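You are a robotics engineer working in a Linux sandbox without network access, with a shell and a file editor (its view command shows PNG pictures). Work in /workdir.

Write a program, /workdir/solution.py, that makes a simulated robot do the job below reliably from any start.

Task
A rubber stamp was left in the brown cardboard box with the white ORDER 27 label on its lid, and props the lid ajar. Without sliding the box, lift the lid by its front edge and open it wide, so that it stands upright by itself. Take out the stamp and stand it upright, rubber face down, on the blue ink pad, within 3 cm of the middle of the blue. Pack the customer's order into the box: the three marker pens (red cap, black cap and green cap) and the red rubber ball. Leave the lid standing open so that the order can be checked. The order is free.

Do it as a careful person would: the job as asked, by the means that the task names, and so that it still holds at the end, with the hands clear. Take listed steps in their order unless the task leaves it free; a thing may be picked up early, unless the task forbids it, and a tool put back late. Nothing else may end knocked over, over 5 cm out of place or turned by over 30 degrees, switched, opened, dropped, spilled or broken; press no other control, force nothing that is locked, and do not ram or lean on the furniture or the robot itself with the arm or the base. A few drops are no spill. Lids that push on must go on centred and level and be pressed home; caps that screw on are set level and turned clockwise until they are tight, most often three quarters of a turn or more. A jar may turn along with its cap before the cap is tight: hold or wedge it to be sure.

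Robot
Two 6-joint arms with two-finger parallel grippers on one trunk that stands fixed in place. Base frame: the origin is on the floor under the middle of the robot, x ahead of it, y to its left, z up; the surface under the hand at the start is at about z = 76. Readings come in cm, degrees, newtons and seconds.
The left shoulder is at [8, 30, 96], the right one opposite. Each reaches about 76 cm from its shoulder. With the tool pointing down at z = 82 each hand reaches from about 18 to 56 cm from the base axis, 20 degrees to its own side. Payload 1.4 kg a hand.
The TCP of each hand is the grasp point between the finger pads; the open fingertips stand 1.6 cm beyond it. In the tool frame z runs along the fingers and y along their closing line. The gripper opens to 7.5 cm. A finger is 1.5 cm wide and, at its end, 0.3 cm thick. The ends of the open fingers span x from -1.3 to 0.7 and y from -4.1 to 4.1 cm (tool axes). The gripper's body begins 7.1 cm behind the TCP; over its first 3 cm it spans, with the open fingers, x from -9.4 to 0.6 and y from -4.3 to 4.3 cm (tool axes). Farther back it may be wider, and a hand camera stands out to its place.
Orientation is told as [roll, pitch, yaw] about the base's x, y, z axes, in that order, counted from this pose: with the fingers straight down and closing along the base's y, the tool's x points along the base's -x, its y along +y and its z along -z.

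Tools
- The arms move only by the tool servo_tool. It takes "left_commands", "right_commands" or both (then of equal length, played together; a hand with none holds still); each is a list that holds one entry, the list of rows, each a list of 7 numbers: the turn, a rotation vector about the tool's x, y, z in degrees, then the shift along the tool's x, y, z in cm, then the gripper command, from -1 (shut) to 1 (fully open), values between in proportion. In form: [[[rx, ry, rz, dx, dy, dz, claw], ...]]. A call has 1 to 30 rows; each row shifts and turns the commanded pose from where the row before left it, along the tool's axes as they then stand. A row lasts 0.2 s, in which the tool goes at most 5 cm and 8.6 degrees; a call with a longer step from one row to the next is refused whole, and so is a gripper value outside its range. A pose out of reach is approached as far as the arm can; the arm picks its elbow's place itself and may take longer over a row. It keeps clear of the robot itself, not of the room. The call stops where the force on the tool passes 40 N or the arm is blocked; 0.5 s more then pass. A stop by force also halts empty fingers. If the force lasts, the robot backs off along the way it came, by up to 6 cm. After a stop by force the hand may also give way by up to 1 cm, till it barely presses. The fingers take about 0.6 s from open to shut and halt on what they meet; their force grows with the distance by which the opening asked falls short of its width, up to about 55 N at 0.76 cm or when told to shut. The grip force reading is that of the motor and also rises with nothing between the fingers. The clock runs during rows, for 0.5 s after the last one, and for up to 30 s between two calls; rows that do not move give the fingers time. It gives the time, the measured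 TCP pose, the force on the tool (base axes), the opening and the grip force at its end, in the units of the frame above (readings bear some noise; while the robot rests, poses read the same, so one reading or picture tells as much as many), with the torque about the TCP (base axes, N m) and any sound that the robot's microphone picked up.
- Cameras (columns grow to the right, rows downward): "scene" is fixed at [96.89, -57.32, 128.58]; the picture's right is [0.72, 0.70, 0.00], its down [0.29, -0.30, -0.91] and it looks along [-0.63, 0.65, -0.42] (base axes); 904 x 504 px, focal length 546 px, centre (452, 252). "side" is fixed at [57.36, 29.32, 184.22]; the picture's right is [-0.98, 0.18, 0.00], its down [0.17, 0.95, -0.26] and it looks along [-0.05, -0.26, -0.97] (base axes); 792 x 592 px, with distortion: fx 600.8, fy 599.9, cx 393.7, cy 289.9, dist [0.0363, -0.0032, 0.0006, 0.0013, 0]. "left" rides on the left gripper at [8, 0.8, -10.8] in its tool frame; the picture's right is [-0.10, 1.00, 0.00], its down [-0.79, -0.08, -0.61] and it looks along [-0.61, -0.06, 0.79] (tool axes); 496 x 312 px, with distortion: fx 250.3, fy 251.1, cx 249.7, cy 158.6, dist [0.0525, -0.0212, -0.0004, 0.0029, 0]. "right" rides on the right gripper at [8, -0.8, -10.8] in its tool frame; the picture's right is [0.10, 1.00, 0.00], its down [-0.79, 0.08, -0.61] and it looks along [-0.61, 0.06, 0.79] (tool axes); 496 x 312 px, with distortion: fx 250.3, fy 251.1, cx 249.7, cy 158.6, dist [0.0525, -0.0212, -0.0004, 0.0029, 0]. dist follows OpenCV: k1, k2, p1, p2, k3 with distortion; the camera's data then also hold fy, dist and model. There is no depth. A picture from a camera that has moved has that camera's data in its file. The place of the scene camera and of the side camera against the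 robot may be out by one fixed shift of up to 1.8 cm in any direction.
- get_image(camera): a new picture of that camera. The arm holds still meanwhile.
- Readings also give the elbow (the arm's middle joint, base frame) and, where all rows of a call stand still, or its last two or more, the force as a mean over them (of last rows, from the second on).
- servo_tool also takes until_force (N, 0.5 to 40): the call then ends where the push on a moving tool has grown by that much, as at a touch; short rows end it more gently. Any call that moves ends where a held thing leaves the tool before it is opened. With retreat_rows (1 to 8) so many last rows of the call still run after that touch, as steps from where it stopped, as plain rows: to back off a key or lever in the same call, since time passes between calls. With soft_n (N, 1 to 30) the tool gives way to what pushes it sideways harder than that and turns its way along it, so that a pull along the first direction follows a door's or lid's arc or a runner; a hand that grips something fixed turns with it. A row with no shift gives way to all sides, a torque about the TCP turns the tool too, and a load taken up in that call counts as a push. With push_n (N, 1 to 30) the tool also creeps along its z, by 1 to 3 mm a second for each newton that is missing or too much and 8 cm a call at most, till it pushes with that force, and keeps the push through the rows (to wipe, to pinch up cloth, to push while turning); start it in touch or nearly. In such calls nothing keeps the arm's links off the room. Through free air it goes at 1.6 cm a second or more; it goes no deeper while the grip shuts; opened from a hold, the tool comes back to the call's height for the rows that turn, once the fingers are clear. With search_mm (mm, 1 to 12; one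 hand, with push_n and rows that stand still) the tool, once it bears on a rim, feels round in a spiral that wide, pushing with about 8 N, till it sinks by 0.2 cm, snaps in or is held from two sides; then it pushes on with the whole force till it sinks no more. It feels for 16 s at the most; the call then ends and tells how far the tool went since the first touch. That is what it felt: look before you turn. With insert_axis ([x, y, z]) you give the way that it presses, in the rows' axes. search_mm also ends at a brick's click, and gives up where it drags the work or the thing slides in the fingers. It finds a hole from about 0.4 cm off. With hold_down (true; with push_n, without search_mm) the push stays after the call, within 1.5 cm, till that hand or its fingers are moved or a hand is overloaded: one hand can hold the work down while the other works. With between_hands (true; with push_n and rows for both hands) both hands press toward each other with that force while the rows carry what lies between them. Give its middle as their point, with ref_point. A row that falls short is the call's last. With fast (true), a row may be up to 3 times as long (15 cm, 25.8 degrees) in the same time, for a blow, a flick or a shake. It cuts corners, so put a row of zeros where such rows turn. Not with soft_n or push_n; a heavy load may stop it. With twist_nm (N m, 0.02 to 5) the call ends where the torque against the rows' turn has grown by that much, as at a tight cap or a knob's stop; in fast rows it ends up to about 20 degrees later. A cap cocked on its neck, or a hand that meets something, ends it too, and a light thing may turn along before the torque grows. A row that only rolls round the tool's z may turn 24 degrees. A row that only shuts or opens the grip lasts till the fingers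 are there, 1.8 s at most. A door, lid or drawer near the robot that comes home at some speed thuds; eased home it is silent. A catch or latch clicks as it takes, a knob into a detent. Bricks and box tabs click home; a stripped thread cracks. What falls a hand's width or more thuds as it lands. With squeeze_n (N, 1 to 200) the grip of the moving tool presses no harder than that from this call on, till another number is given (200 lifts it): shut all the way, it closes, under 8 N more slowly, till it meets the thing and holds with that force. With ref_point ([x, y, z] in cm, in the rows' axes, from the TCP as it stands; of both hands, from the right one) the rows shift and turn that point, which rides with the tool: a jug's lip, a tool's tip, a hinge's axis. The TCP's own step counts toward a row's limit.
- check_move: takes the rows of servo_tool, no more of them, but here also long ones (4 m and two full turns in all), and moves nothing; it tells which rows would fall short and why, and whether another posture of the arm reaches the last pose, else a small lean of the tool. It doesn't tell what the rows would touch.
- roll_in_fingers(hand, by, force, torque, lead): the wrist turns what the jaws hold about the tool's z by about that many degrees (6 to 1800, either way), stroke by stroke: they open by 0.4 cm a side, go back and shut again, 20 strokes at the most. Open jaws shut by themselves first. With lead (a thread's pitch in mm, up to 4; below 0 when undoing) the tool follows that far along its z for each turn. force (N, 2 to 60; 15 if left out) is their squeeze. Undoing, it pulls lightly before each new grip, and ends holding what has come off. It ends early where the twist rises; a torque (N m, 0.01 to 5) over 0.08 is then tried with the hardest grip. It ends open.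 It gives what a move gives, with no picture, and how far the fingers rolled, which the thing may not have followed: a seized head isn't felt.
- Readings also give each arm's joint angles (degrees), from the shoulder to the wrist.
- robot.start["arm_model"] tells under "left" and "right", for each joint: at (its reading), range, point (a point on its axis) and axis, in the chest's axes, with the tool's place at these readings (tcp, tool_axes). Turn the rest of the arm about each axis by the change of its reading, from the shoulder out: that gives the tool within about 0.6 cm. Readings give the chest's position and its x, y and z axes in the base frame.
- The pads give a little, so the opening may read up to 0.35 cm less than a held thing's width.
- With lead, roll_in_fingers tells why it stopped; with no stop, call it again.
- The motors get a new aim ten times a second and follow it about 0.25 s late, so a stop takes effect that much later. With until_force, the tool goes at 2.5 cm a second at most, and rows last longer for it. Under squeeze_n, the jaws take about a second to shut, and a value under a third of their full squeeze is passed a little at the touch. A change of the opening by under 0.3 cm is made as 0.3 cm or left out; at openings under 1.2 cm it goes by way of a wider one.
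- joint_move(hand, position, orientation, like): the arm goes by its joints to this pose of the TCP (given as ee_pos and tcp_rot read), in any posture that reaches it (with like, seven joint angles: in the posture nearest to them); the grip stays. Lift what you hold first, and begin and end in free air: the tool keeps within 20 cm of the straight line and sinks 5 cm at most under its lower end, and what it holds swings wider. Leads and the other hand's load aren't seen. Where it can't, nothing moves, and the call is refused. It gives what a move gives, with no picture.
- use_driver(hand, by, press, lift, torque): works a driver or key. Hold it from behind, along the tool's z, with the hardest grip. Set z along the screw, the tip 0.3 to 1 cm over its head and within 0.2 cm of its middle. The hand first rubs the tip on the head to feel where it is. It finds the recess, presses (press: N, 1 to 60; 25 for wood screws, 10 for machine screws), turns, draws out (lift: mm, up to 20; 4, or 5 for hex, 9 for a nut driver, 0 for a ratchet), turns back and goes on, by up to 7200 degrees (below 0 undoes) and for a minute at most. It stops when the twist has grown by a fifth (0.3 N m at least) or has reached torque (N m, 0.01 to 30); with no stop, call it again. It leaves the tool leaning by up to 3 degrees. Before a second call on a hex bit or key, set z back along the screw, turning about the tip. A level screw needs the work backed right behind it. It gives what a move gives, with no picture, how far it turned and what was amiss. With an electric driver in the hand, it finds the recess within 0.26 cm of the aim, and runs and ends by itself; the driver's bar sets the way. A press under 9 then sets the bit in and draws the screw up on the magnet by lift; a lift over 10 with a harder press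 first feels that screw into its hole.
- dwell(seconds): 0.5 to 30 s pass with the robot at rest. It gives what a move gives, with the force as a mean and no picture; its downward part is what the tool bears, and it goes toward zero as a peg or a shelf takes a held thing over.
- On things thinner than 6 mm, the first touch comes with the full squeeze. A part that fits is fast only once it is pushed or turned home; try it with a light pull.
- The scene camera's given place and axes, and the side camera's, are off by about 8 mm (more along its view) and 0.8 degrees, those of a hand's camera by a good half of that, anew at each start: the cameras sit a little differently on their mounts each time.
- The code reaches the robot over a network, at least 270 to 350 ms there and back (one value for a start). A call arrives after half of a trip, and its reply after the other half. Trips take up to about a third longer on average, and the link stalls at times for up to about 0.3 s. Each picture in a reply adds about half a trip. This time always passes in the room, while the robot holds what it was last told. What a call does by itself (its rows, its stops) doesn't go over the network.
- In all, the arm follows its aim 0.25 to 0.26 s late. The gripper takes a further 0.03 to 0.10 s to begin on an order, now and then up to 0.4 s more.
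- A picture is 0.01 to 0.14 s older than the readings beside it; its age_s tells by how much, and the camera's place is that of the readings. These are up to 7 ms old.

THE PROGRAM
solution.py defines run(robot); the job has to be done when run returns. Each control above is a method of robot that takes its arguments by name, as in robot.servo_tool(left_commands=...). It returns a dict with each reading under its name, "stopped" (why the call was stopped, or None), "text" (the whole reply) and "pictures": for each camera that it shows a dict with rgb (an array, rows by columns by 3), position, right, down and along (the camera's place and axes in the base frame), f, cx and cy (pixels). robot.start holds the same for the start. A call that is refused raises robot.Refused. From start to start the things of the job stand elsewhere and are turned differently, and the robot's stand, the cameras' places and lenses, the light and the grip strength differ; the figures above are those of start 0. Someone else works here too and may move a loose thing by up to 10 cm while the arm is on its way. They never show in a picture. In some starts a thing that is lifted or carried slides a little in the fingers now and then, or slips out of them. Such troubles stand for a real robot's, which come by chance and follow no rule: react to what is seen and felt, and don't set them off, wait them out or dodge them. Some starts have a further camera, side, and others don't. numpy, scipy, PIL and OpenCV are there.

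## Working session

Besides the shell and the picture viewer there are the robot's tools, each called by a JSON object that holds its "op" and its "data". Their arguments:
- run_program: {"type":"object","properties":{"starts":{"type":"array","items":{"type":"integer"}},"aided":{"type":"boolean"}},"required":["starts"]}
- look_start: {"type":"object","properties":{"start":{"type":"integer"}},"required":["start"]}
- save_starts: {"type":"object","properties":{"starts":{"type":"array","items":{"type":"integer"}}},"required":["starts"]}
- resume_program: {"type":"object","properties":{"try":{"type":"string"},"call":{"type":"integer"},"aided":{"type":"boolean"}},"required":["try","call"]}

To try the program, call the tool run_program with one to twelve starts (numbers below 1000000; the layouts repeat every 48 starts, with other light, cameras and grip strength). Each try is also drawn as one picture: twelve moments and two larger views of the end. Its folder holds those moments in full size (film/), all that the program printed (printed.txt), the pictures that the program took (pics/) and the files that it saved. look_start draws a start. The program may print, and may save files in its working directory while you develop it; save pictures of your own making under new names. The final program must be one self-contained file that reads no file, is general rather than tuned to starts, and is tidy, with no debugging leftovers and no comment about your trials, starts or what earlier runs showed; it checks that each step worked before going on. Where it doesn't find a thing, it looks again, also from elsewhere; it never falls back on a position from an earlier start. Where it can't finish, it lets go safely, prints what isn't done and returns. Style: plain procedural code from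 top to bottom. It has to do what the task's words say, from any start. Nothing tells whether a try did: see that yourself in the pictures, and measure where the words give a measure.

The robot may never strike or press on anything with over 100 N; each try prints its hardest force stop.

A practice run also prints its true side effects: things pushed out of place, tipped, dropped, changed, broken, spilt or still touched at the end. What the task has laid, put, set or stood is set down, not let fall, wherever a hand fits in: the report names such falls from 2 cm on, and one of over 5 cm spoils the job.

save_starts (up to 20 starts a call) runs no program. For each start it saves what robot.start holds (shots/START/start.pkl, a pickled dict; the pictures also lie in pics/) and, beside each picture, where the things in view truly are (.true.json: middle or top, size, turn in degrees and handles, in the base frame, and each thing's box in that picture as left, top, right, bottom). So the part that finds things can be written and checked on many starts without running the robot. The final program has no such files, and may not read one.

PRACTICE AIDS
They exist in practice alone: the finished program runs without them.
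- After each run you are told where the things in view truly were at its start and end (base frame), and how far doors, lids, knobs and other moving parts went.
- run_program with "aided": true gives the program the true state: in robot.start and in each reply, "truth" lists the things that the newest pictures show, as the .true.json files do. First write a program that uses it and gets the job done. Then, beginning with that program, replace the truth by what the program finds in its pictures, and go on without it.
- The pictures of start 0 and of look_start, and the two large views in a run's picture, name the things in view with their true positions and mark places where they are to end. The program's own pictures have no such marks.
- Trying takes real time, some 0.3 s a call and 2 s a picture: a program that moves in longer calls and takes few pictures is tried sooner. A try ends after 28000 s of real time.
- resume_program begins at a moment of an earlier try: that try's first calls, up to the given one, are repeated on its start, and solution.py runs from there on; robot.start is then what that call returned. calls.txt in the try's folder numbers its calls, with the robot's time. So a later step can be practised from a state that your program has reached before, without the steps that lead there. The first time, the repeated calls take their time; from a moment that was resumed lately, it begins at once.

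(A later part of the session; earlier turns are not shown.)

{"op": "run_program", "data": {"starts": [213,261,225,231,201,202], "aided": true}}

```text
start 213: the program ran to its end; ended at 712 s after 232 calls; force stops 0; side effects: none; picture: runs/032_start213/film.png
truly, at the start (base frame, cm): box lid middle [65.3, -10.0, 82.3], turned to 7.7 degrees (shut 0.0, open 98.0); ink pad top [57.5, 41.0, 77.4], turned 140.0 degrees; marker pen middle [47.0, 12.0, 76.9], turned 0.0 degrees; marker pen middle [57.0, 14.0, 76.9], turned -115.0 degrees; marker pen middle [51.0, -30.0, 76.9], turned 0.0 degrees; rubber ball middle [40.4, 29.8, 78.2], turned 79.0 degrees; ink pad middle [55.2, 38.2, 76.8], turned 140.0 degrees; lid right flap middle [67.8, 25.9, 76.1], turned to 0.0 degrees (shut 73.0, open 0.0); lid right flap middle [68.3, 25.4, 76.3], turned to 0.0 degrees (shut 73.0, open 0.0); order box middle [64.9, -10.0, 78.9], turned 0.0 degrees; lid right back tab middle [68.1, 40.7, 76.1], turned to 0.0 degrees (shut 88.0, open 0.0); lid right back tab middle [68.4, 40.2, 76.3], turned to 0.0 degrees (shut 88.0, open 0.0); lid right corner tab middle [67.7, 12.3, 76.1], turned to 0.0 degrees (shut 85.0, open 0.0); lid right corner tab middle [68.3, 11.8, 76.3], turned to 0.0 degrees (shut 85.0, open 0.0); box lid middle [51.9, -64.4, 93.6], turned to -0.0 degrees (shut 0.0, open 98.0); box lid middle [52.0, -65.3, 87.2], turned to -0.0 degrees (shut 0.0, open 98.0)
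truly, at the end (base frame, cm): box lid middle [81.3, -10.0, 88.2], turned to 90.0 degrees (shut 0.0, open 98.0); rubber stamp middle [58.0, 41.6, 81.3], turned -38.0 degrees; ink pad top [57.5, 41.0, 77.4], turned 140.0 degrees; marker pen middle [62.3, -14.6, 77.1], turned -1.0 degrees; order box tray top [65.0, -10.0, 76.2], turned 0.0 degrees; marker pen middle [62.4, -7.3, 77.1], turned 178.0 degrees; marker pen middle [63.4, -11.4, 77.1], turned -1.0 degrees; rubber ball middle [63.4, -3.6, 78.4], turned 73.0 degrees; ink pad middle [55.2, 38.2, 76.8], turned 140.0 degrees; box lid middle [51.9, -64.4, 93.6], turned to -0.0 degrees (shut 0.0, open 98.0); box lid middle [52.1, -65.3, 100.1], turned to -0.0 degrees (shut 0.0, open 98.0); takeaway box middle [51.3, -63.4, 111.1], turned 176.0 degrees; box lid middle [52.0, -65.3, 87.2], turned to -0.0 degrees (shut 0.0, open 98.0); box lid middle [51.6, -63.4, 112.9], turned to -0.0 degrees (shut 0.0, open 98.0); box lid middle [51.8, -65.8, 106.5], turned to -0.0 degrees (shut 0.0, open 98.0); box lid middle [52.2, -64.6, 80.8], turned to -0.0 degrees (shut 0.0, open 98.0)
truly, parts that move: box lid turns from 0 (shut) to 98 (open) degrees: 7.7 at the start, 7.7 to 90.2 on the way, 90 at the end; lid right flap turns from 73 (shut) to 0 (open) degrees: 0 at the start, 0 to 0 on the way, 0 at the end; lid right flap turns from 73 (shut) to 0 (open) degrees: 0 at the start, 0 to 0 on the way, 0 at the end; lid right back tab turns from 88 (shut) to 0 (open) degrees: 0 at the start, 0 to 0 on the way, 0 at the end; lid right back tab turns from 88 (shut) to 0 (open) degrees: 0 at the start, 0 to 0 on the way, 0 at the end; lid right corner tab turns from 85 (shut) to 0 (open) degrees: 0 at the start, 0 to 0 on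 the way, 0 at the end; lid right corner tab turns from 85 (shut) to 0 (open) degrees: 0 at the start, 0 to 0 on the way, 0 at the end; box lid turns from 0 (shut) to 98 (open) degrees: -0 at the start, -0 to -0 on the way, -0 at the end
The lid stands open, the stamp is on the pad and the order is packed.

start 261: the program ran to its end; ended at 772 s after 254 calls; force stops 0; side effects: none; picture: runs/032_start261/film.png
truly, at the start (base frame, cm): box lid middle [65.3, -10.0, 82.3], turned to 7.7 degrees (shut 0.0, open 98.0); ink pad top [57.5, 41.0, 77.4], turned 140.0 degrees; marker pen middle [47.0, 12.0, 76.9], turned 0.0 degrees; marker pen middle [57.0, 14.0, 76.9], turned -115.0 degrees; marker pen middle [51.0, -30.0, 76.9], turned 0.0 degrees; rubber ball middle [40.4, 29.8, 78.2], turned 79.0 degrees; ink pad middle [55.2, 38.2, 76.8], turned 140.0 degrees; lid right flap middle [67.8, 25.9, 76.1], turned to 0.0 degrees (shut 73.0, open 0.0); lid right flap middle [68.3, 25.4, 76.3], turned to 0.0 degrees (shut 73.0, open 0.0); order box middle [64.9, -10.0, 78.9], turned 0.0 degrees; lid right back tab middle [68.1, 40.7, 76.1], turned to 0.0 degrees (shut 88.0, open 0.0); lid right back tab middle [68.4, 40.2, 76.3], turned to 0.0 degrees (shut 88.0, open 0.0); lid right corner tab middle [67.7, 12.3, 76.1], turned to 0.0 degrees (shut 85.0, open 0.0); lid right corner tab middle [68.3, 11.8, 76.3], turned to 0.0 degrees (shut 85.0, open 0.0); box lid middle [51.9, -64.4, 93.6], turned to -0.0 degrees (shut 0.0, open 98.0); box lid middle [52.0, -65.3, 87.2], turned to -0.0 degrees (shut 0.0, open 98.0)
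truly, at the end (base frame, cm): box lid middle [82.3, -10.0, 87.7], turned to 95.0 degrees (shut 0.0, open 98.0); rubber stamp middle [57.5, 40.9, 81.3], turned -48.0 degrees; ink pad top [57.5, 41.0, 77.4], turned 140.0 degrees; marker pen middle [62.3, -11.4, 77.1], turned -1.0 degrees; order box tray top [65.0, -9.9, 76.2], turned 0.0 degrees; marker pen middle [64.2, -14.8, 77.1], turned -176.0 degrees; marker pen middle [62.0, -8.0, 77.1], turned -3.0 degrees; rubber ball middle [64.3, -3.9, 78.4], turned 83.0 degrees; ink pad middle [55.2, 38.2, 76.8], turned 140.0 degrees; box lid middle [51.9, -64.4, 93.6], turned to -0.0 degrees (shut 0.0, open 98.0); box lid middle [52.1, -65.3, 100.1], turned to -0.0 degrees (shut 0.0, open 98.0); takeaway box middle [51.7, -65.3, 98.2], turned 176.0 degrees; box lid middle [52.0, -65.3, 87.2], turned to -0.0 degrees (shut 0.0, open 98.0); box lid middle [51.6, -63.4, 112.9], turned to -0.0 degrees (shut 0.0, open 98.0); box lid middle [51.8, -65.8, 106.5], turned to -0.0 degrees (shut 0.0, open 98.0); box lid middle [52.2, -64.6, 80.8], turned to -0.0 degrees (shut 0.0, open 98.0)
truly, parts that move: box lid turns from 0 (shut) to 98 (open) degrees: 7.7 at the start, 7.7 to 95.4 on the way, 95 at the end; lid right flap turns from 73 (shut) to 0 (open) degrees: 0 at the start, 0 to 0 on the way, 0 at the end; lid right flap turns from 73 (shut) to 0 (open) degrees: 0 at the start, 0 to 0 on the way, 0 at the end; lid right back tab turns from 88 (shut) to 0 (open) degrees: 0 at the start, 0 to 0 on the way, 0 at the end; lid right back tab turns from 88 (shut) to 0 (open) degrees: 0 at the start, 0 to 0 on the way, 0 at the end; lid right corner tab turns from 85 (shut) to 0 (open) degrees: 0 at the start, 0 to 0 on the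 way, 0 at the end; lid right corner tab turns from 85 (shut) to 0 (open) degrees: 0 at the start, 0 to 0 on the way, 0 at the end; box lid turns from 0 (shut) to 98 (open) degrees: -0 at the start, -0 to -0 on the way, -0 at the end
Setback: a pose is out of reach of the right arm
The lid stands open, the stamp is on the pad and the order is packed.

start 225: the program ran to its end; ended at 609 s after 223 calls; force stops 0; side effects: none; picture: runs/032_start225/film.png
truly, at the start (base frame, cm): box lid middle [65.3, -5.0, 82.3], turned to 7.7 degrees (shut 0.0, open 98.0); ink pad top [59.0, 45.3, 77.4], turned 131.0 degrees; marker pen middle [47.0, 17.0, 76.9], turned 0.0 degrees; marker pen middle [57.0, 19.0, 76.9], turned -115.0 degrees; marker pen middle [51.0, -25.0, 76.9], turned 0.0 degrees; rubber ball middle [42.6, 32.4, 78.2], turned 173.0 degrees; ink pad middle [56.3, 42.9, 76.8], turned 131.0 degrees; lid right flap middle [67.8, 30.9, 76.1], turned to 0.0 degrees (shut 73.0, open 0.0); lid right flap middle [68.3, 30.4, 76.3], turned to 0.0 degrees (shut 73.0, open 0.0); box lid middle [51.9, -59.4, 93.6], turned to -0.0 degrees (shut 0.0, open 98.0); takeaway box middle [51.6, -59.4, 91.8], turned 177.0 degrees; box lid middle [52.0, -60.3, 87.2], turned to -0.0 degrees (shut 0.0, open 98.0); box lid middle [52.2, -59.6, 80.8], turned to -0.0 degrees (shut 0.0, open 98.0); lid right corner tab middle [67.7, 17.3, 76.1], turned to 0.0 degrees (shut 85.0, open 0.0); lid right corner tab middle [68.3, 16.8, 76.3], turned to 0.0 degrees (shut 85.0, open 0.0); takeaway box middle [51.7, -60.3, 98.2], turned 176.0 degrees
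truly, at the end (base frame, cm): box lid middle [82.5, -5.0, 87.6], turned to 95.7 degrees (shut 0.0, open 98.0); rubber stamp middle [59.0, 45.3, 81.3], turned -50.0 degrees; ink pad top [59.0, 45.3, 77.4], turned 131.0 degrees; marker pen middle [64.9, -6.1, 77.1], turned 1.0 degrees; order box tray top [65.0, -5.0, 76.2], turned 0.0 degrees; marker pen middle [63.5, -2.7, 77.1], turned -175.0 degrees; marker pen middle [62.8, -9.9, 77.1], turned -1.0 degrees; rubber ball middle [61.1, 1.8, 78.4], turned 163.0 degrees; box lid middle [51.9, -59.4, 93.6], turned to -0.0 degrees (shut 0.0, open 98.0); box lid middle [52.1, -60.3, 100.1], turned to -0.0 degrees (shut 0.0, open 98.0); takeaway box middle [51.6, -59.4, 91.8], turned 177.0 degrees; takeaway box middle [51.7, -60.3, 98.2], turned 176.0 degrees; ink pad middle [56.3, 42.9, 76.8], turned 131.0 degrees; takeaway box middle [51.3, -58.4, 111.1], turned 176.0 degrees; box lid middle [52.0, -60.3, 87.2], turned to -0.0 degrees (shut 0.0, open 98.0); box lid middle [51.8, -60.8, 106.5], turned to -0.0 degrees (shut 0.0, open 98.0)
truly, parts that move: box lid turns from 0 (shut) to 98 (open) degrees: 7.7 at the start, 7.7 to 96 on the way, 95.7 at the end; lid right flap turns from 73 (shut) to 0 (open) degrees: 0 at the start, 0 to 0 on the way, 0 at the end; lid right flap turns from 73 (shut) to 0 (open) degrees: 0 at the start, 0 to 0 on the way, 0 at the end; box lid turns from 0 (shut) to 98 (open) degrees: -0 at the start, -0 to -0 on the way, -0 at the end; box lid turns from 0 (shut) to 98 (open) degrees: -0 at the start, -0 to -0 on the way, -0 at the end; box lid turns from 0 (shut) to 98 (open) degrees: -0 at the start, -0 to -0 on the way, -0 at the end; lid right corner tab turns from 85 (shut) to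 0 (open) degrees: 0 at the start, 0 to 0 on the way, 0 at the end; lid right corner tab turns from 85 (shut) to 0 (open) degrees: 0 at the start, 0 to 0 on the way, 0 at the end
The lid stands open, the stamp is on the pad and the order is packed.

start 231: the program ran to its end; ended at 704 s after 230 calls; force stops 0; side effects: none; picture: runs/032_start231/film.png
truly, at the start (base frame, cm): box lid middle [65.3, -10.0, 82.3], turned to 7.7 degrees (shut 0.0, open 98.0); ink pad top [57.4, 30.0, 77.4], turned 1.0 degrees; marker pen middle [47.0, 12.0, 76.9], turned 0.0 degrees; marker pen middle [57.0, 14.0, 76.9], turned -115.0 degrees; marker pen middle [51.0, -30.0, 76.9], turned 0.0 degrees; rubber ball middle [42.0, 26.3, 78.2], turned 36.0 degrees; ink pad middle [57.3, 33.6, 76.8], turned 1.0 degrees; lid right flap middle [67.8, 25.9, 76.1], turned to 0.0 degrees (shut 73.0, open 0.0); lid right flap middle [68.3, 25.4, 76.3], turned to 0.0 degrees (shut 73.0, open 0.0); order box middle [64.9, -10.0, 78.9], turned 0.0 degrees; lid right back tab middle [68.1, 40.7, 76.1], turned to 0.0 degrees (shut 88.0, open 0.0); lid right back tab middle [68.4, 40.2, 76.3], turned to 0.0 degrees (shut 88.0, open 0.0); lid right corner tab middle [67.7, 12.3, 76.1], turned to 0.0 degrees (shut 85.0, open 0.0); lid right corner tab middle [68.3, 11.8, 76.3], turned to 0.0 degrees (shut 85.0, open 0.0); box lid middle [51.9, -64.4, 93.6], turned to -0.0 degrees (shut 0.0, open 98.0); box lid middle [52.0, -65.3, 87.2], turned to -0.0 degrees (shut 0.0, open 98.0)
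truly, at the end (base frame, cm): box lid middle [81.7, -10.0, 88.0], turned to 91.7 degrees (shut 0.0, open 98.0); rubber stamp middle [57.7, 30.4, 81.3], turned 10.0 degrees; ink pad top [57.4, 30.0, 77.4], turned 1.0 degrees; marker pen middle [62.1, -14.8, 77.1], turned -1.0 degrees; order box tray top [65.1, -10.0, 76.2], turned 0.0 degrees; marker pen middle [66.4, -10.7, 77.1], turned 177.0 degrees; marker pen middle [61.3, -8.1, 77.1], turned 0.0 degrees; rubber ball middle [63.7, -4.4, 78.4], turned 34.0 degrees; ink pad middle [57.3, 33.6, 76.8], turned 1.0 degrees; box lid middle [51.9, -64.4, 93.6], turned to -0.0 degrees (shut 0.0, open 98.0); box lid middle [52.1, -65.3, 100.1], turned to -0.0 degrees (shut 0.0, open 98.0); box lid middle [52.0, -65.3, 87.2], turned to -0.0 degrees (shut 0.0, open 98.0); box lid middle [52.2, -64.6, 80.8], turned to -0.0 degrees (shut 0.0, open 98.0); order box middle [65.0, -10.0, 78.9], turned 0.0 degrees
truly, parts that move: box lid turns from 0 (shut) to 98 (open) degrees: 7.7 at the start, 7.7 to 7.7 on the way, 7.7 at the end; lid right flap turns from 73 (shut) to 0 (open) degrees: 0 at the start, 0 to 0 on the way, 0 at the end; lid right flap turns from 73 (shut) to 0 (open) degrees: 0 at the start, 0 to 0 on the way, 0 at the end; lid right back tab turns from 88 (shut) to 0 (open) degrees: 0 at the start, 0 to 0 on the way, 0 at the end; lid right back tab turns from 88 (shut) to 0 (open) degrees: 0 at the start, 0 to 0 on the way, 0 at the end; lid right corner tab turns from 85 (shut) to 0 (open) degrees: 0 at the start, 0 to 0 on the way, 0 at the end; lid right corner tab turns from 85 (shut) to 0 (open) degrees: 0 at the start, 0 to 0 on the way, 0 at the end; box lid turns from 0 (shut) to 98 (open) degrees: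 -0 at the start, -0 to -0 on the way, -0 at the end
The lid stands open, the stamp is on the pad and the order is packed.

start 201: the program ran to its end; ended at 579 s after 208 calls; force stops 0; side effects: none; picture: runs/032_start201/film.png
truly, at the start (base frame, cm): box lid middle [60.3, -10.0, 82.3], turned to 7.7 degrees (shut 0.0, open 98.0); ink pad top [51.5, 33.9, 77.4], turned 54.0 degrees; marker pen middle [42.0, 12.0, 76.9], turned 0.0 degrees; marker pen middle [52.0, 14.0, 76.9], turned -115.0 degrees; marker pen middle [46.0, -30.0, 76.9], turned 0.0 degrees; rubber ball middle [35.6, 25.2, 78.2], turned 10.0 degrees; ink pad middle [48.6, 36.0, 76.8], turned 54.0 degrees; lid right flap middle [62.8, 25.9, 76.1], turned to 0.0 degrees (shut 73.0, open 0.0); lid right flap middle [63.3, 25.4, 76.3], turned to 0.0 degrees (shut 73.0, open 0.0); lid right back tab middle [63.4, 40.2, 76.3], turned to 0.0 degrees (shut 88.0, open 0.0); lid right back tab middle [63.1, 40.7, 76.1], turned to 0.0 degrees (shut 88.0, open 0.0); order box middle [59.9, -10.0, 78.9], turned 0.0 degrees; lid right corner tab middle [62.7, 12.3, 76.1], turned to 0.0 degrees (shut 85.0, open 0.0); lid right corner tab middle [63.3, 11.8, 76.3], turned to 0.0 degrees (shut 85.0, open 0.0); box lid middle [46.9, -64.4, 93.6], turned to -0.0 degrees (shut 0.0, open 98.0); box lid middle [47.0, -65.3, 87.2], turned to -0.0 degrees (shut 0.0, open 98.0)
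truly, at the end (base frame, cm): box lid middle [78.0, -10.0, 87.4], turned to 97.8 degrees (shut 0.0, open 98.0); rubber stamp middle [51.5, 33.9, 81.3], turned 39.0 degrees; ink pad top [51.5, 33.9, 77.4], turned 54.0 degrees; marker pen middle [56.9, -14.9, 77.1], turned -1.0 degrees; order box tray top [60.1, -10.0, 76.2], turned 0.0 degrees; marker pen middle [57.9, -7.4, 77.1], turned 177.0 degrees; marker pen middle [57.4, -11.6, 77.1], turned 2.0 degrees; rubber ball middle [62.0, -4.5, 78.4], turned 16.0 degrees; ink pad middle [48.6, 36.0, 76.8], turned 54.0 degrees; box lid middle [46.9, -64.4, 93.6], turned to -0.0 degrees (shut 0.0, open 98.0); box lid middle [47.1, -65.3, 100.1], turned to -0.0 degrees (shut 0.0, open 98.0); takeaway box middle [46.3, -63.4, 111.1], turned 176.0 degrees; box lid middle [47.0, -65.3, 87.2], turned to -0.0 degrees (shut 0.0, open 98.0); box lid middle [46.6, -63.4, 112.9], turned to -0.0 degrees (shut 0.0, open 98.0); takeaway box middle [46.4, -62.7, 117.5], turned 177.0 degrees; box lid middle [47.2, -64.6, 80.8], turned to -0.0 degrees (shut 0.0, open 98.0)
truly, parts that move: box lid turns from 0 (shut) to 98 (open) degrees: 7.7 at the start, 7.7 to 7.7 on the way, 7.7 at the end; lid right flap turns from 73 (shut) to 0 (open) degrees: 0 at the start, 0 to 0 on the way, 0 at the end; lid right flap turns from 73 (shut) to 0 (open) degrees: 0 at the start, 0 to 0 on the way, 0 at the end; lid right back tab turns from 88 (shut) to 0 (open) degrees: 0 at the start, 0 to 0 on the way, 0 at the end; lid right back tab turns from 88 (shut) to 0 (open) degrees: 0 at the start, 0 to 0 on the way, 0 at the end; lid right corner tab turns from 85 (shut) to 0 (open) degrees: 0 at the start, 0 to 0 on the way, 0 at the end;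 lid right corner tab turns from 85 (shut) to 0 (open) degrees: 0 at the start, 0 to 0 on the way, 0 at the end; box lid turns from 0 (shut) to 98 (open) degrees: -0 at the start, -0 to -0 on the way, -0 at the end
The lid stands open, the stamp is on the pad and the order is packed.

start 202: the program ran to its end; ended at 584 s after 219 calls; force stops 0; side effects: none; picture: runs/032_start202/film.png
truly, at the start (base frame, cm): box lid middle [60.3, -10.0, 82.3], turned to 7.7 degrees (shut 0.0, open 98.0); ink pad top [41.5, 32.7, 77.4], turned -84.0 degrees; marker pen middle [42.0, 12.0, 76.9], turned 0.0 degrees; marker pen middle [52.0, 14.0, 76.9], turned -115.0 degrees; marker pen middle [46.0, -30.0, 76.9], turned 0.0 degrees; rubber ball middle [34.6, 18.0, 78.2], turned 6.0 degrees; ink pad middle [45.1, 33.1, 76.8], turned -84.0 degrees; lid right flap middle [62.8, 25.9, 76.1], turned to 0.0 degrees (shut 73.0, open 0.0); lid right flap middle [63.3, 25.4, 76.3], turned to 0.0 degrees (shut 73.0, open 0.0); order box middle [59.9, -10.0, 78.9], turned 0.0 degrees; lid right back tab middle [63.4, 40.2, 76.3], turned to 0.0 degrees (shut 88.0, open 0.0); lid right back tab middle [63.1, 40.7, 76.1], turned to 0.0 degrees (shut 88.0, open 0.0); lid right corner tab middle [62.7, 12.3, 76.1], turned to 0.0 degrees (shut 85.0, open 0.0); lid right corner tab middle [63.3, 11.8, 76.3], turned to 0.0 degrees (shut 85.0, open 0.0); box lid middle [46.9, -64.4, 93.6], turned to -0.0 degrees (shut 0.0, open 98.0); takeaway box middle [46.6, -64.4, 91.8], turned 177.0 degrees
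truly, at the end (base frame, cm): box lid middle [77.4, -10.0, 87.7], turned to 95.3 degrees (shut 0.0, open 98.0); rubber stamp middle [41.3, 32.2, 81.3], turned -88.0 degrees; ink pad top [41.5, 32.7, 77.4], turned -84.0 degrees; marker pen middle [57.6, -14.5, 77.1], turned 2.0 degrees; order box tray top [60.0, -10.0, 76.2], turned 0.0 degrees; marker pen middle [58.2, -10.9, 77.1], turned 178.0 degrees; marker pen middle [58.7, -7.9, 77.1], turned 2.0 degrees; rubber ball middle [55.5, -4.0, 78.4], turned 41.0 degrees; ink pad middle [45.1, 33.1, 76.8], turned -84.0 degrees; box lid middle [46.9, -64.4, 93.6], turned to -0.0 degrees (shut 0.0, open 98.0); box lid middle [47.1, -65.3, 100.1], turned to -0.0 degrees (shut 0.0, open 98.0); takeaway box middle [46.6, -64.4, 91.8], turned 177.0 degrees; takeaway box middle [46.7, -65.3, 98.2], turned 176.0 degrees; takeaway box middle [46.3, -63.4, 111.1], turned 176.0 degrees; box lid middle [47.0, -65.3, 87.2], turned to -0.0 degrees (shut 0.0, open 98.0); box lid middle [46.6, -63.4, 112.9], turned to -0.0 degrees (shut 0.0, open 98.0)
truly, parts that move: box lid turns from 0 (shut) to 98 (open) degrees: 7.7 at the start, 7.7 to 95.6 on the way, 95.3 at the end; lid right flap turns from 73 (shut) to 0 (open) degrees: 0 at the start, 0 to 0 on the way, 0 at the end; lid right flap turns from 73 (shut) to 0 (open) degrees: 0 at the start, 0 to 0 on the way, 0 at the end; lid right back tab turns from 88 (shut) to 0 (open) degrees: 0 at the start, 0 to 0 on the way, 0 at the end; lid right back tab turns from 88 (shut) to 0 (open) degrees: 0 at the start, 0 to 0 on the way, 0 at the end; lid right corner tab turns from 85 (shut) to 0 (open) degrees: 0 at the start, 0 to 0 on the way, 0 at the end; lid right corner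 tab turns from 85 (shut) to 0 (open) degrees: 0 at the start, 0 to 0 on the way, 0 at the end; box lid turns from 0 (shut) to 98 (open) degrees: -0 at the start, -0 to -0 on the way, -0 at the end
The lid stands open, the stamp is on the pad and the order is packed.
```

```bash
cd /workdir; grep sank runs/032_*/out.txt | head -30; wc -l src/*.py; cat dev/final.sh
```

```text
runs/032_start201/out.txt:[81 238s] sank 0.28
runs/032_start201/out.txt:[82 240s] sank 0.02
runs/032_start202/out.txt:[92 254s] sank 0.32
runs/032_start202/out.txt:[93 255s] sank 0.01
runs/032_start213/out.txt:[91 291s] sank 0.08
runs/032_start225/out.txt:[97 271s] sank 0.47
runs/032_start225/out.txt:[98 272s] sank 0.22
runs/032_start225/out.txt:[99 273s] sank 0.02
runs/032_start231/out.txt:[91 310s] sank 0.38
runs/032_start231/out.txt:[92 311s] sank 0.12
runs/032_start261/out.txt:[93 307s] sank 0.47
runs/032_start261/out.txt:[94 308s] sank 0.03
  172 src/a_geom.py
  266 src/b_move.py
   82 src/c_cam.py
  138 src/d_box.py
  200 src/e_calib.py
  299 src/f_things.py
  230 src/g_lid.py
  183 src/h_plan.py
  189 src/i_look.py
  234 src/j_carry.py
  127 src/z_run.py
 2120 total
cd /workdir
cat src/*.py | grep -v '^ *dbg(\|# dbg$' | python3 -c "
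import sys,re
t=re.sub(r'\n{4,}','\n\n\n',sys.stdin.read()).rstrip('\n')+'\n'
open('solution.py','w').write(t)"
python3 -c "import ast;ast.parse(open('/workdir/solution.py').read())"; grep -c dbg solution.py; wc solution.py
```

```bash
cd /workdir; sh dev/final.sh; awk 'length>120' solution.py | wc -l; sed -n 1,520p solution.py
```

```text
0
 2100 12991 94518 solution.py
0
"""Open the order box, stand the stamp on the ink pad, pack three pens and a ball.

The arms and cameras are first calibrated on the box. One finger then lifts the lid and folds it back.
Each loose thing is found by matching its shape in the pictures, followed with the hand camera while the
hand approaches, carried to its place and looked at again. Lengths are in cm, angles in degrees.
"""
import itertools

import cv2
import numpy as np
from scipy.ndimage import map_coordinates
from scipy.spatial.transform import Rotation

TABLE = 76.0
UP = np.array([0.0, 0.0, 1.0])
SIDE = {'right': -1, 'left': 1}
OPEN = 7.5
PICK = np.random.default_rng(0)

# What the program knows so far: the last reply, each hand's calibration and load, the errors of the fixed cameras,
# the box frame, the lid's angle, the poses of the loose things, and places that were found empty or free.
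S = {}


class Trouble(Exception):
    """A step did not work; the text says what was seen or felt."""


def attempt(step, *arguments):
    """Do a step; returns whether it worked."""
    try:
        step(*arguments)
    except Trouble as trouble:
        print('Setback:', trouble)
        return False
    return True


# ---------------------------------------------------------------- geometry

def unit(v):
    v = np.asarray(v, float)
    return v / np.maximum(np.linalg.norm(v, axis=-1, keepdims=True), 1e-9)


def rot(v):
    return Rotation.from_rotvec(np.array(v, float), degrees=True).as_matrix()


def rotvec(R):
    return Rotation.from_matrix(R).as_rotvec(degrees=True)


def pose(R, p):
    R, p = np.asarray(R, float), np.asarray(p, float)
    T = np.zeros(np.broadcast_shapes(R.shape[:-2], p.shape[:-1]) + (4, 4))
    T[..., :3, :3], T[..., :3, 3], T[..., 3, 3] = R, p, 1
    return T


def twist(x):
    """Pose from a rotation vector (degrees) and a shift."""
    return pose(rot(x[:3]), x[3:6])


def untwist(T):
    return np.r_[rotvec(T[:3, :3]), T[:3, 3]]


def level(x, y, yaw, z=TABLE):
    return pose(rot([0, 0, yaw]), [x, y, z])


def yaw_of(T):
    return np.degrees(np.arctan2(T[1, 0], T[0, 0]))


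def inv(T):
    return np.linalg.inv(T)


def apply(T, P):
    shift = T[..., None, :3, 3] if T.ndim > 2 else T[:3, 3]
    return np.asarray(P, float) @ np.swapaxes(T[..., :3, :3], -1, -2) + shift


def shifted(T, d):
    return pose(T[..., :3, :3], T[..., :3, 3] + d)


def tool_axes(heading, tilt, roll):
    """Tool leaning by tilt from straight down towards heading, then rolled about its own axis."""
    angles = np.stack(np.broadcast_arrays(heading, -np.asarray(tilt), roll), -1)
    return Rotation.from_euler('ZYZ', angles, degrees=True).as_matrix() @ np.diag([-1.0, 1.0, -1.0])


def line(A, B, step=1.0, turn=3.0):
    """Poses along the straight way from A (left out) to B."""
    v, d = rotvec(A[:3, :3].T @ B[:3, :3]), B[:3, 3] - A[:3, 3]
    n = max(1, int(np.ceil(max(np.linalg.norm(d) / step, np.linalg.norm(v) / turn))))
    t = np.arange(1, n + 1)[:, None] / n
    return pose(A[:3, :3] @ rot(t * v), A[:3, 3] + t * d)


def solve(residual, x, spread, soft, rounds=4):
    """Robust least squares with a zero-mean prior; returns x, the residuals and what the data tell about x."""
    x, prior = np.array(x, float), np.diag(1 / np.asarray(spread, float) ** 2)
    for _ in range(rounds):
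        r = residual(x)
        J = np.stack([(residual(x + e) - r) / 1e-3 for e in np.eye(len(x)) * 1e-3], -1)
        step = np.zeros(len(x))
        for _ in range(4):
            Jw = J / (1 + ((r + J @ step) / soft) ** 2)[:, None]
            step = -np.linalg.solve(Jw.T @ J + prior, Jw.T @ r + prior @ x)
        x += step
    return x, residual(x), Jw.T @ J


# ---------------------------------------------------------------- arm kinematics

UPPER_ARM, FOREARM, ELBOW_BEND, WRIST_LINK = 26.4, 25.23, np.radians(13.76), 7.4
WRIST_TO_TCP = np.array([4.40, 0.0, 16.63])
# The elbow is kept well bent, since a nearly straight arm sags and swings.
JOINT_LOW = np.array([-100.0, -60.0, 35.0, -88.0, -88.0, -118.0])
JOINT_HIGH = np.array([100.0, 110.0, 170.0, 88.0, 88.0, 118.0])
FRICTION_LAG = np.array([0.22, 0.7, 0.45, 0.38, 0.3, 0.26])


def arm_root(hand):
    return np.array([6.0, 30.0 * SIDE[hand], 96.0]) + S[hand]['base']


def joints(hand, T):
    """Six joint angles for tool poses; beyond the reach the elbow angle falls below its range."""
    R = T[..., :3, :3]
    W = T[..., :3, 3] - R @ WRIST_TO_TCP - arm_root(hand)
    swing = np.arctan2(W[..., 1], W[..., 0])
    c, s = np.cos(swing)[..., None], np.sin(swing)[..., None]
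    ahead, across = c * R[..., 0, :] + s * R[..., 1, :], c * R[..., 1, :] - s * R[..., 0, :]
    pitch = (np.arctan2(ahead[..., 2], R[..., 2, 2]) + np.pi / 2) % (2 * np.pi) - np.pi / 2
    r = np.hypot(W[..., 0], W[..., 1]) - 2 - WRIST_LINK * np.sin(pitch)
    z = W[..., 2] - WRIST_LINK * np.cos(pitch)
    fold = np.arccos(np.clip((r * r + z * z - UPPER_ARM ** 2 - FOREARM ** 2) / (2 * UPPER_ARM * FOREARM), -1, 1))
    lift = np.arctan2(r, z) - np.arctan2(FOREARM * np.sin(fold), UPPER_ARM + FOREARM * np.cos(fold))
    return np.degrees(np.stack([swing, lift, fold + ELBOW_BEND, pitch - lift - fold - ELBOW_BEND,
                                -np.arcsin(np.clip(across[..., 2], -1, 1)),
                                np.arctan2(across[..., 0], across[..., 1])], -1))


def arm_points(hand, q):
    """Elbow, wrist joint and wrist centre."""
    a = np.radians(q)
    bends = np.stack([a[..., 1], a[..., 1] + a[..., 2] - ELBOW_BEND, a[..., 1] + a[..., 2] + a[..., 3]], -1)
    links = np.array([UPPER_ARM, FOREARM, WRIST_LINK])
    r, z = 2 + np.cumsum(links * np.sin(bends), -1), np.cumsum(links * np.cos(bends), -1)
    return arm_root(hand) + np.stack([r * np.cos(a[..., :1]), r * np.sin(a[..., :1]), z], -1)


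def tool_at(hand, q):
    q = np.asarray(q, float)
    R = (Rotation.from_euler('ZYX', np.stack([q[..., 0], q[..., 1:4].sum(-1), q[..., 4]], -1), degrees=True).as_matrix()
         @ rot(q[..., 5:6] * UP))
    return pose(R, arm_points(hand, q)[..., 2, :] + R @ WRIST_TO_TCP)


def slack(hand, T):
    """Degrees left to the nearest joint limit."""
    q = joints(hand, T) - S[hand]['offset']
    return np.minimum(q - JOINT_LOW, JOINT_HIGH - q).min(-1)


# ---------------------------------------------------------------- moving the arms
# Plans use true poses. The readings differ from them by joint offsets and a shift of the arm's base,
# which are measured with the hand cameras.

def call(tool, **arguments):
    try:
        return getattr(S['robot'], tool)(**arguments)
    except S['robot'].Refused as refusal:
        raise Trouble('the robot refused a call: %s' % refusal)


def wait(seconds):
    S['reply'] = call('dwell', seconds=seconds)


def read_tool(reply, hand):
    R = Rotation.from_euler('xyz', reply[hand + '_tcp_rot'], degrees=True).as_matrix() @ np.diag([-1.0, 1.0, -1.0])
    return pose(R, reply[hand + '_ee_pos'] + S[hand]['base'])


def read_joints(hand):
    return joints(hand, read_tool(S['reply'], hand))


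def where(hand):
    return tool_at(hand, read_joints(hand) + S[hand]['offset'])


def width(hand):
    return S['reply'][hand + '_width']


def rebase(hand, lean=None):
    """Take up the commanded pose afresh from the readings."""
    arm = S[hand]
    if lean is not None:
        arm['lean'] = np.full(6, lean)
    arm['goal'] = read_joints(hand)
    arm['aim'] = arm['goal'] + FRICTION_LAG * arm['lean']


def follow(hand, path, opening=None, **options):
    """Take the tool through true poses, one to a row, leading each joint by its friction; returns why it stopped."""
    arm = S[hand]
    if opening is not None:
        arm['opening'] = opening
    claw = float(np.clip(2 * arm['opening'] / OPEN - 1, -1, 1))
    steps, lean, last, aim = [], arm['lean'], arm['goal'], tool_at(hand, arm['aim'])
    for q in joints(hand, np.asarray(path)) - arm['offset']:
        lean, last = np.clip(lean + (q - last) / 0.2, -1, 1), q
        for T in line(aim, tool_at(hand, q + FRICTION_LAG * lean), 4.5, 8.0):
            steps.append(([float(v) for v in untwist(inv(aim) @ T)] + [claw], joints(hand, T), lean, q))
            aim = T
    for first in range(0, len(steps), 30):
        chunk = steps[first:first + 30]
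        S['reply'] = call('servo_tool', **{hand + '_commands': [[s[0] for s in chunk]]}, **options)
        _, arm['aim'], arm['lean'], arm['goal'] = chunk[-1]
        miss = untwist(inv(tool_at(hand, arm['goal'])) @ read_tool(S['reply'], hand))
        short = 'out of reach' in S['reply']['text']
        if S['reply']['stopped'] or max(np.linalg.norm(miss[3:]), np.linalg.norm(miss[:3]) / 2) > (2.5 if short else 5):
            rebase(hand, 0.0)
            return S['reply']['stopped'] or 'fell short'
    if short:
        rebase(hand)
    return None


def eased(A, B, step, turn):
    """The straight way from A to B with a gentle start and end."""
    n = len(line(A, B, step / 1.5, turn / 1.5))
    t = (np.arange(1, n + 1) / n)[:, None]
    t = t * t * (3 - 2 * t)
    return pose(A[:3, :3] @ rot(t * rotvec(A[:3, :3].T @ B[:3, :3])), A[:3, 3] + t * (B[:3, 3] - A[:3, 3]))


def aimed(hand):
    return tool_at(hand, S[hand]['goal'] + S[hand]['offset'])


def glide(hand, goal, step=1.2, **options):
    """Move the tool in a straight line, as nearly as the joints allow."""
    path, offset = eased(aimed(hand), goal, step, 4.0), S[hand]['offset']
    within = tool_at(hand, np.clip(joints(hand, path) - offset, JOINT_LOW - [0, 0, 6, 0, 0, 0], JOINT_HIGH) + offset)
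    if np.linalg.norm((within - path)[:, :3, 3], axis=1).max() > 1.2:
        raise Trouble('a pose is out of reach of the %s arm' % hand)
    return follow(hand, within, **options)


def settle(hand, goal, within, tries):
    """Correct what friction has left until the tool is at the goal; within may differ between the base's axes."""
    for _ in range(tries):
        T = where(hand)
        if np.linalg.norm((T - goal)[:3, 3] / within) < 1 and np.linalg.norm(untwist(inv(goal) @ T)[:3]) < 2:
            break
        rebase(hand)
        glide(hand, goal, 0.8)


def creep(hand, goal, way):
    """Make up what is left to the goal in one direction only, since a joint that turns back may overshoot."""
    for _ in range(3):
        short = (goal - where(hand))[:3, 3] @ way
        if short < 0.15:
            break
        rebase(hand)
        must(glide(hand, shifted(where(hand), short * way), 0.4))


def set_fingers(hand, opening, **options):
    S[hand]['opening'] = opening
    row = [0.0] * 6 + [float(np.clip(2 * opening / OPEN - 1, -1, 1))]
    S['reply'] = call('servo_tool', **{hand + '_commands': [[row] * 2]}, **options)


# ---------------------------------------------------------------- keeping clear

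def gripper_balls(hand, opening):
    """The gripper and its camera as balls (x, y, z, radius) in the tool frame, the two fingertips first."""
    w = opening / 2
    sections = ((0.3, -1.2, 0.5), (-0.9, -2.0, 0.8), (-2.2, -3.0, 1.2), (-3.6, -4.0, 1.7), (-5.2, -5.5, 2.3))
    balls = [(0.2, k * (w + 0.1), 1.3, 0.35) for k in (-1, 1)]
    for k in (-1, 1):
        for z, far, thick in sections:
            r = max(thick / 2, 0.35)
            balls += [(x, k * (w + thick / 2), z, r) for x in np.linspace(0.7 - r, far + r, int(1.2 - far / 1.3) + 1)]
        balls += [(x, k * (w + 1.3), -6.9, 1.2) for x in (-0.4, -2.4, -4.4, -6.4, -8.4)]
    balls += [(x, y, -8.2, 1.9) for x in (-1.0, -4.4, -7.8) for y in (-3.2, 0, 3.2)]
    balls += [(-4.4, 0, -12.0, 3.8), (8.4, 0.8 * SIDE[hand], -11.3, 2.1), (5, 0, -13, 1.4), (2, 0, -14, 1.4)]
    return np.array(balls)


def body_balls(hand, T, opening):
    """Centres and radii of balls that cover the gripper, the wrist and the forearm at tool poses T."""
    balls = gripper_balls(hand, opening)
    elbow, joint, centre = np.moveaxis(arm_points(hand, joints(hand, T)), -2, 0)
    normal = unit(np.cross(UP, centre - arm_root(hand)))
    motor = centre + 5.5 * unit(np.cross(centre - joint, normal))
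    arm = [centre, motor, joint] + [joint + (elbow - joint) * t for t in (0.25, 0.5, 0.75, 1)]
    return np.concatenate([apply(T, balls[:, :3]), np.stack(arm, -2)], -2), np.r_[balls[:, 3], [4.3] * len(arm)]


def block(T, middle, half, rounding=0.0):
    return inv(T @ pose(np.eye(3), middle)), np.array(half, float), rounding


def gap_to(blocks, P, radii):
    """Least distance from balls to blocks."""
    gap = np.full(P.shape[:-2], 99.0)
    for T, half, rounding in blocks:
        d = np.abs(P.reshape(-1, 3) @ T[:3, :3].T + T[:3, 3]) - half
        outside, inside = np.maximum(d, 0), np.minimum(np.maximum(np.maximum(d[:, 0], d[:, 1]), d[:, 2]), 0)
        d = np.sqrt(np.einsum('ij,ij->i', outside, outside)) + inside
        gap = np.minimum(gap, (d.reshape(P.shape[:-1]) - radii).min(-1) - rounding)
    return gap


def clearance(hand, T, opening, blocks, load=None, landing=False):
    """Least distance of the arm (and of a load, given as balls in the tool frame) from the blocks and the table.

    In a landing the fingers may come near the table."""
    P, radii = body_balls(hand, T, opening)
    if load is not None:
        P, radii = np.concatenate([P, apply(T, load[:, :3])], -2), np.r_[radii, load[:, 3]]
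    leeway = 2.0 * landing * (radii < 0.7)
    return np.minimum(gap_to(blocks, P, radii), (P[..., 2] - radii + leeway).min(-1) - TABLE)


def other(hand):
    return 'left' if hand == 'right' else 'right'


def arm_blocks(hand, parked=False):
    T = home(hand) if parked else where(hand)
    return ([block(np.eye(4), p, [4.3] * 3) for p in body_balls(hand, T, OPEN)[0][-7:]]
            + [block(T, [-4.2, 0, -6.5], [5.2, 6, 8]), block(T, [6, 0, -12], [4.5, 2.5, 2.5])])


def robot_blocks(hand, parked=False):
    """The other arm, where it is or where it will be parked, the trunk and this arm's own shoulder."""
    return ([(T, half, 1.5) for T, half, _ in arm_blocks(other(hand), parked)]
            + [block(np.eye(4), [2, 0, 85], [12, 40, 4.5]), block(np.eye(4), [0, 0, 110], [5, 5, 40]),
               block(np.eye(4), arm_root(hand), [3, 3, 8], 1.5)])


def joint_way(hand, stops, step=3.0):
    """Poses along straight lines in joint space through the stops, with a gentle start and end."""
    q = joints(hand, np.asarray(stops))
    fine = np.vstack([q[:1]] + [np.linspace(a, b, 41)[1:] for a, b in zip(q, q[1:])])
    T = tool_at(hand, fine)
    turn = np.linalg.norm(rotvec(np.swapaxes(T[:-1, :3, :3], 1, 2) @ T[1:, :3, :3]), axis=1)
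    shift = np.linalg.norm(np.diff(T[:, :3, 3], axis=0), axis=1)
    length = np.r_[0, np.cumsum(np.hypot(shift / step, turn / (2.2 * step)) + 1e-9)]
    n = int(np.ceil(length[-1])) + 2
    pace = np.cumsum(np.minimum(np.minimum(np.arange(1, n + 1), np.arange(n, 0, -1)), 3))
    return tool_at(hand, np.stack([np.interp(pace / pace[-1] * length[-1], length, fine[:, j]) for j in range(6)], -1))


def home(hand):
    """The left hand parks farther out, to let the right one reach across."""
    return pose(tool_axes(30, 10, 0), [27, 42, 98]) if hand == 'left' else pose(tool_axes(0, 10, 0), [30, -32, 97])


def raised(hand, T, up, back):
    """A reachable pose higher up and nearer to the shoulder, tipped forward if the wrist needs it."""
    out = unit((T[:3, 3] - arm_root(hand)) * [1, 1, 0])
    for tip in (0, 10, 20, 30, 45):
        R = pose(rot(tip * np.cross(out, UP)) @ T[:3, :3], T[:3, 3] + up * UP - back * out)
        if slack(hand, R) > 1:
            return R
    return None


def way_cost(hand, stops, loaded):
    """The length of a way in degrees. A load may slip, so it is best kept low and over the bench."""
    length = np.abs(np.diff(joints(hand, stops), axis=0)).max(1).sum()
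    if not loaded:
        return length
    x, _, z = apply(inv(S['box']), stops[:, :3, 3]).T
    return length + 15 * (min(x[0], x[-1], TRAY_FRONT - 6) - x.min()).clip(0) + 3 * z.max()


def route(hand, start, goal, blocks, load=None):
    """The shortest of a few ways that keeps clear of everything, or None."""
    opening = width(hand)
    ends = clearance(hand, np.array([start, goal]), opening, blocks, load)
    lifts = ((5, 0), (10, 0), (8, 8), (16, 4), (12, 16))
    outs, ins = ([[]] + [[T] for T in (raised(hand, end, *l) for l in lifts) if T is not None] for end in (start, goal))
    ways = [[start] + a + via + b + [goal] for a in outs for b in ins for via in ([], [home(hand)])]
    ways.sort(key=lambda way: way_cost(hand, np.array(way), load is not None))
    for margin in (3.5, 2.0):
        for way in ways:
            path = joint_way(hand, way, 1.5)
            near = [gap - 0.4 + 0.3 * np.linalg.norm(path[:, :3, 3] - T[:3, 3], axis=1)
                    for gap, T in zip(ends, (start, goal))]
            if (clearance(hand, path, opening, blocks, load) > np.minimum(margin, np.minimum(*near))).all():
                return way
    return None


def travel(hand, goal, step=3.0):
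    """Go to a pose through free air."""
    if slack(hand, goal) < -1:
        raise Trouble('a pose is out of reach of the %s arm' % hand)
    way = route(hand, aimed(hand), goal, scene_blocks() + robot_blocks(hand), load_of(hand))
    if way is None:
        raise Trouble('no clear way for the %s arm' % hand)
    must(follow(hand, joint_way(hand, way, step)))
    if np.linalg.norm((where(hand) - goal)[:3, 3]) > 1.5:
        settle(hand, goal, 1.5, 1)


def must(stopped):
    if stopped:
        raise Trouble('a move was stopped: %s' % stopped)


def park(hand):
    if np.abs(aimed(hand) - home(hand)).max() > 0.1:
        travel(hand, home(hand))


def park_both():
    for hand in sorted(SIDE, key=lambda hand: -where(hand)[2, 3]):
        park(hand)


# ---------------------------------------------------------------- pictures

def camera(picture):
    R = Rotation.from_matrix(np.array([picture['right'], picture['down'], picture['along']], float).T).as_matrix()
    K = np.array([[picture['f'], 0, picture['cx']], [0, picture.get('fy', picture['f']), picture['cy']], [0, 0, 1.0]])
    rgb = np.asarray(picture['rgb'])[..., :3].astype(np.float32)
    return {'T': pose(R, picture['position']), 'K': K, 'dist': np.array(picture.get('dist', np.zeros(5)), float),
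            'rgb': cv2.GaussianBlur(rgb, (0, 0), 0.6), 'hidden': np.zeros(rgb.shape[:2], bool), 'hand': None}


def project(cam, P, T=None):
    """Pixels of points; T stands in for the camera's own pose."""
    Q = apply(inv(cam['T'] if T is None else T), P)
    depth = np.maximum(Q[..., 2], 1e-3)
    x, y = Q[..., 0] / depth, Q[..., 1] / depth
    k1, k2, p1, p2, k3 = cam['dist']
    r2 = np.minimum(x * x + y * y, 2.0)
    gain = 1 + r2 * (k1 + r2 * (k2 + r2 * k3))
    near = x * x + y * y < 2.0
    u = x * gain + near * (2 * p1 * x * y + p2 * (r2 + 2 * x * x))
    v = y * gain + near * (p1 * (r2 + 2 * y * y) + 2 * p2 * x * y)
    K = cam['K']
    return np.clip(np.stack([K[0, 0] * u + K[0, 2], K[1, 1] * v + K[1, 2]], -1), -5000, 5000)


def in_view(cam, uv, margin=3):
    """Which pixels lie inside the picture and are not covered by the gripper."""
    h, w = cam['hidden'].shape
    u, v = np.round(uv[..., 0]).astype(int), np.round(uv[..., 1]).astype(int)
    inside = (u >= margin) & (u < w - margin) & (v >= margin) & (v < h - margin)
    return inside & ~cam['hidden'][v.clip(0, h - 1), u.clip(0, w - 1)]


def sample(image, uv):
    at = [uv[..., 1], uv[..., 0]]
    if image.ndim == 2:
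        return map_coordinates(image, at, order=1, mode='nearest')
    return np.stack([map_coordinates(image[..., k], at, order=1, mode='nearest') for k in range(image.shape[2])], -1)


def top_view(cam, z, centre, half, cell):
    """The picture redrawn on a level plane: colours, where they are valid, and the place of each cell."""
    steps = np.arange(-half, half + cell / 2, cell)
    P = np.stack(np.broadcast_arrays(centre[0] + steps[:, None], centre[1] + steps[None, :], z), -1)
    uv = project(cam, P)
    flat = uv.astype(np.float32)
    return cv2.remap(cam['rgb'], flat[..., 0], flat[..., 1], cv2.INTER_LINEAR), in_view(cam, uv, 1), P


def warmth(rgb):
    return (rgb[..., 0] - rgb[..., 2]) / (rgb.sum(-1) + 30)


def wire(segments, spacing):
    """Points, directions and outward normals along (start, end, normal) segments."""
    P, D, N = [], [], []
    for a, b, normal in segments:
        a, b = np.array(a, float), np.array(b, float)
        n = max(1, int(np.linalg.norm(b - a) / spacing))
        P.append(a + (b - a) * (np.arange(n)[:, None] + 0.5) / n)
        D.append(np.tile(unit(b - a), (n, 1)))
        N.append(np.tile(unit(normal), (n, 1)))
    return np.vstack(P), np.vstack(D), np.vstack(N)


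def match_edges(cam, image, T, P, D, reach, least=4.0):
    """Across each model edge point, the strongest edge within reach pixels: found, pixel, normal."""
    uv = project(cam, P, T)
    along = unit(project(cam, P + 0.1 * D, T) - uv)
    normal = along[:, ::-1] * [1, -1]
    offsets = np.arange(-reach - 0.5, reach + 0.51, 0.25)
    Q = uv[:, None] + normal[:, None] * offsets[:, None]
    profile = sum(sample(image, Q + along[:, None] * e) for e in (-1.5, 0, 1.5)).reshape(len(P), len(offsets), -1) / 3
    strength = np.linalg.norm(profile[:, 4:] - profile[:, :-4], axis=-1)
    offsets = offsets[2:-2]
    peak = (strength[:, 1:-1] >= strength[:, 2:]) & (strength[:, 1:-1] >= strength[:, :-2])
    best = 1 + (peak * strength[:, 1:-1] * np.exp(-0.5 * (offsets[1:-1] / reach) ** 2)).argmax(1)
    rows = np.arange(len(P))
    hit = uv + normal * offsets[best][:, None]
    return peak[rows, best - 1] & (strength[rows, best] > least) & in_view(cam, hit), hit, normal


# ---------------------------------------------------------------- the box and its lid
```

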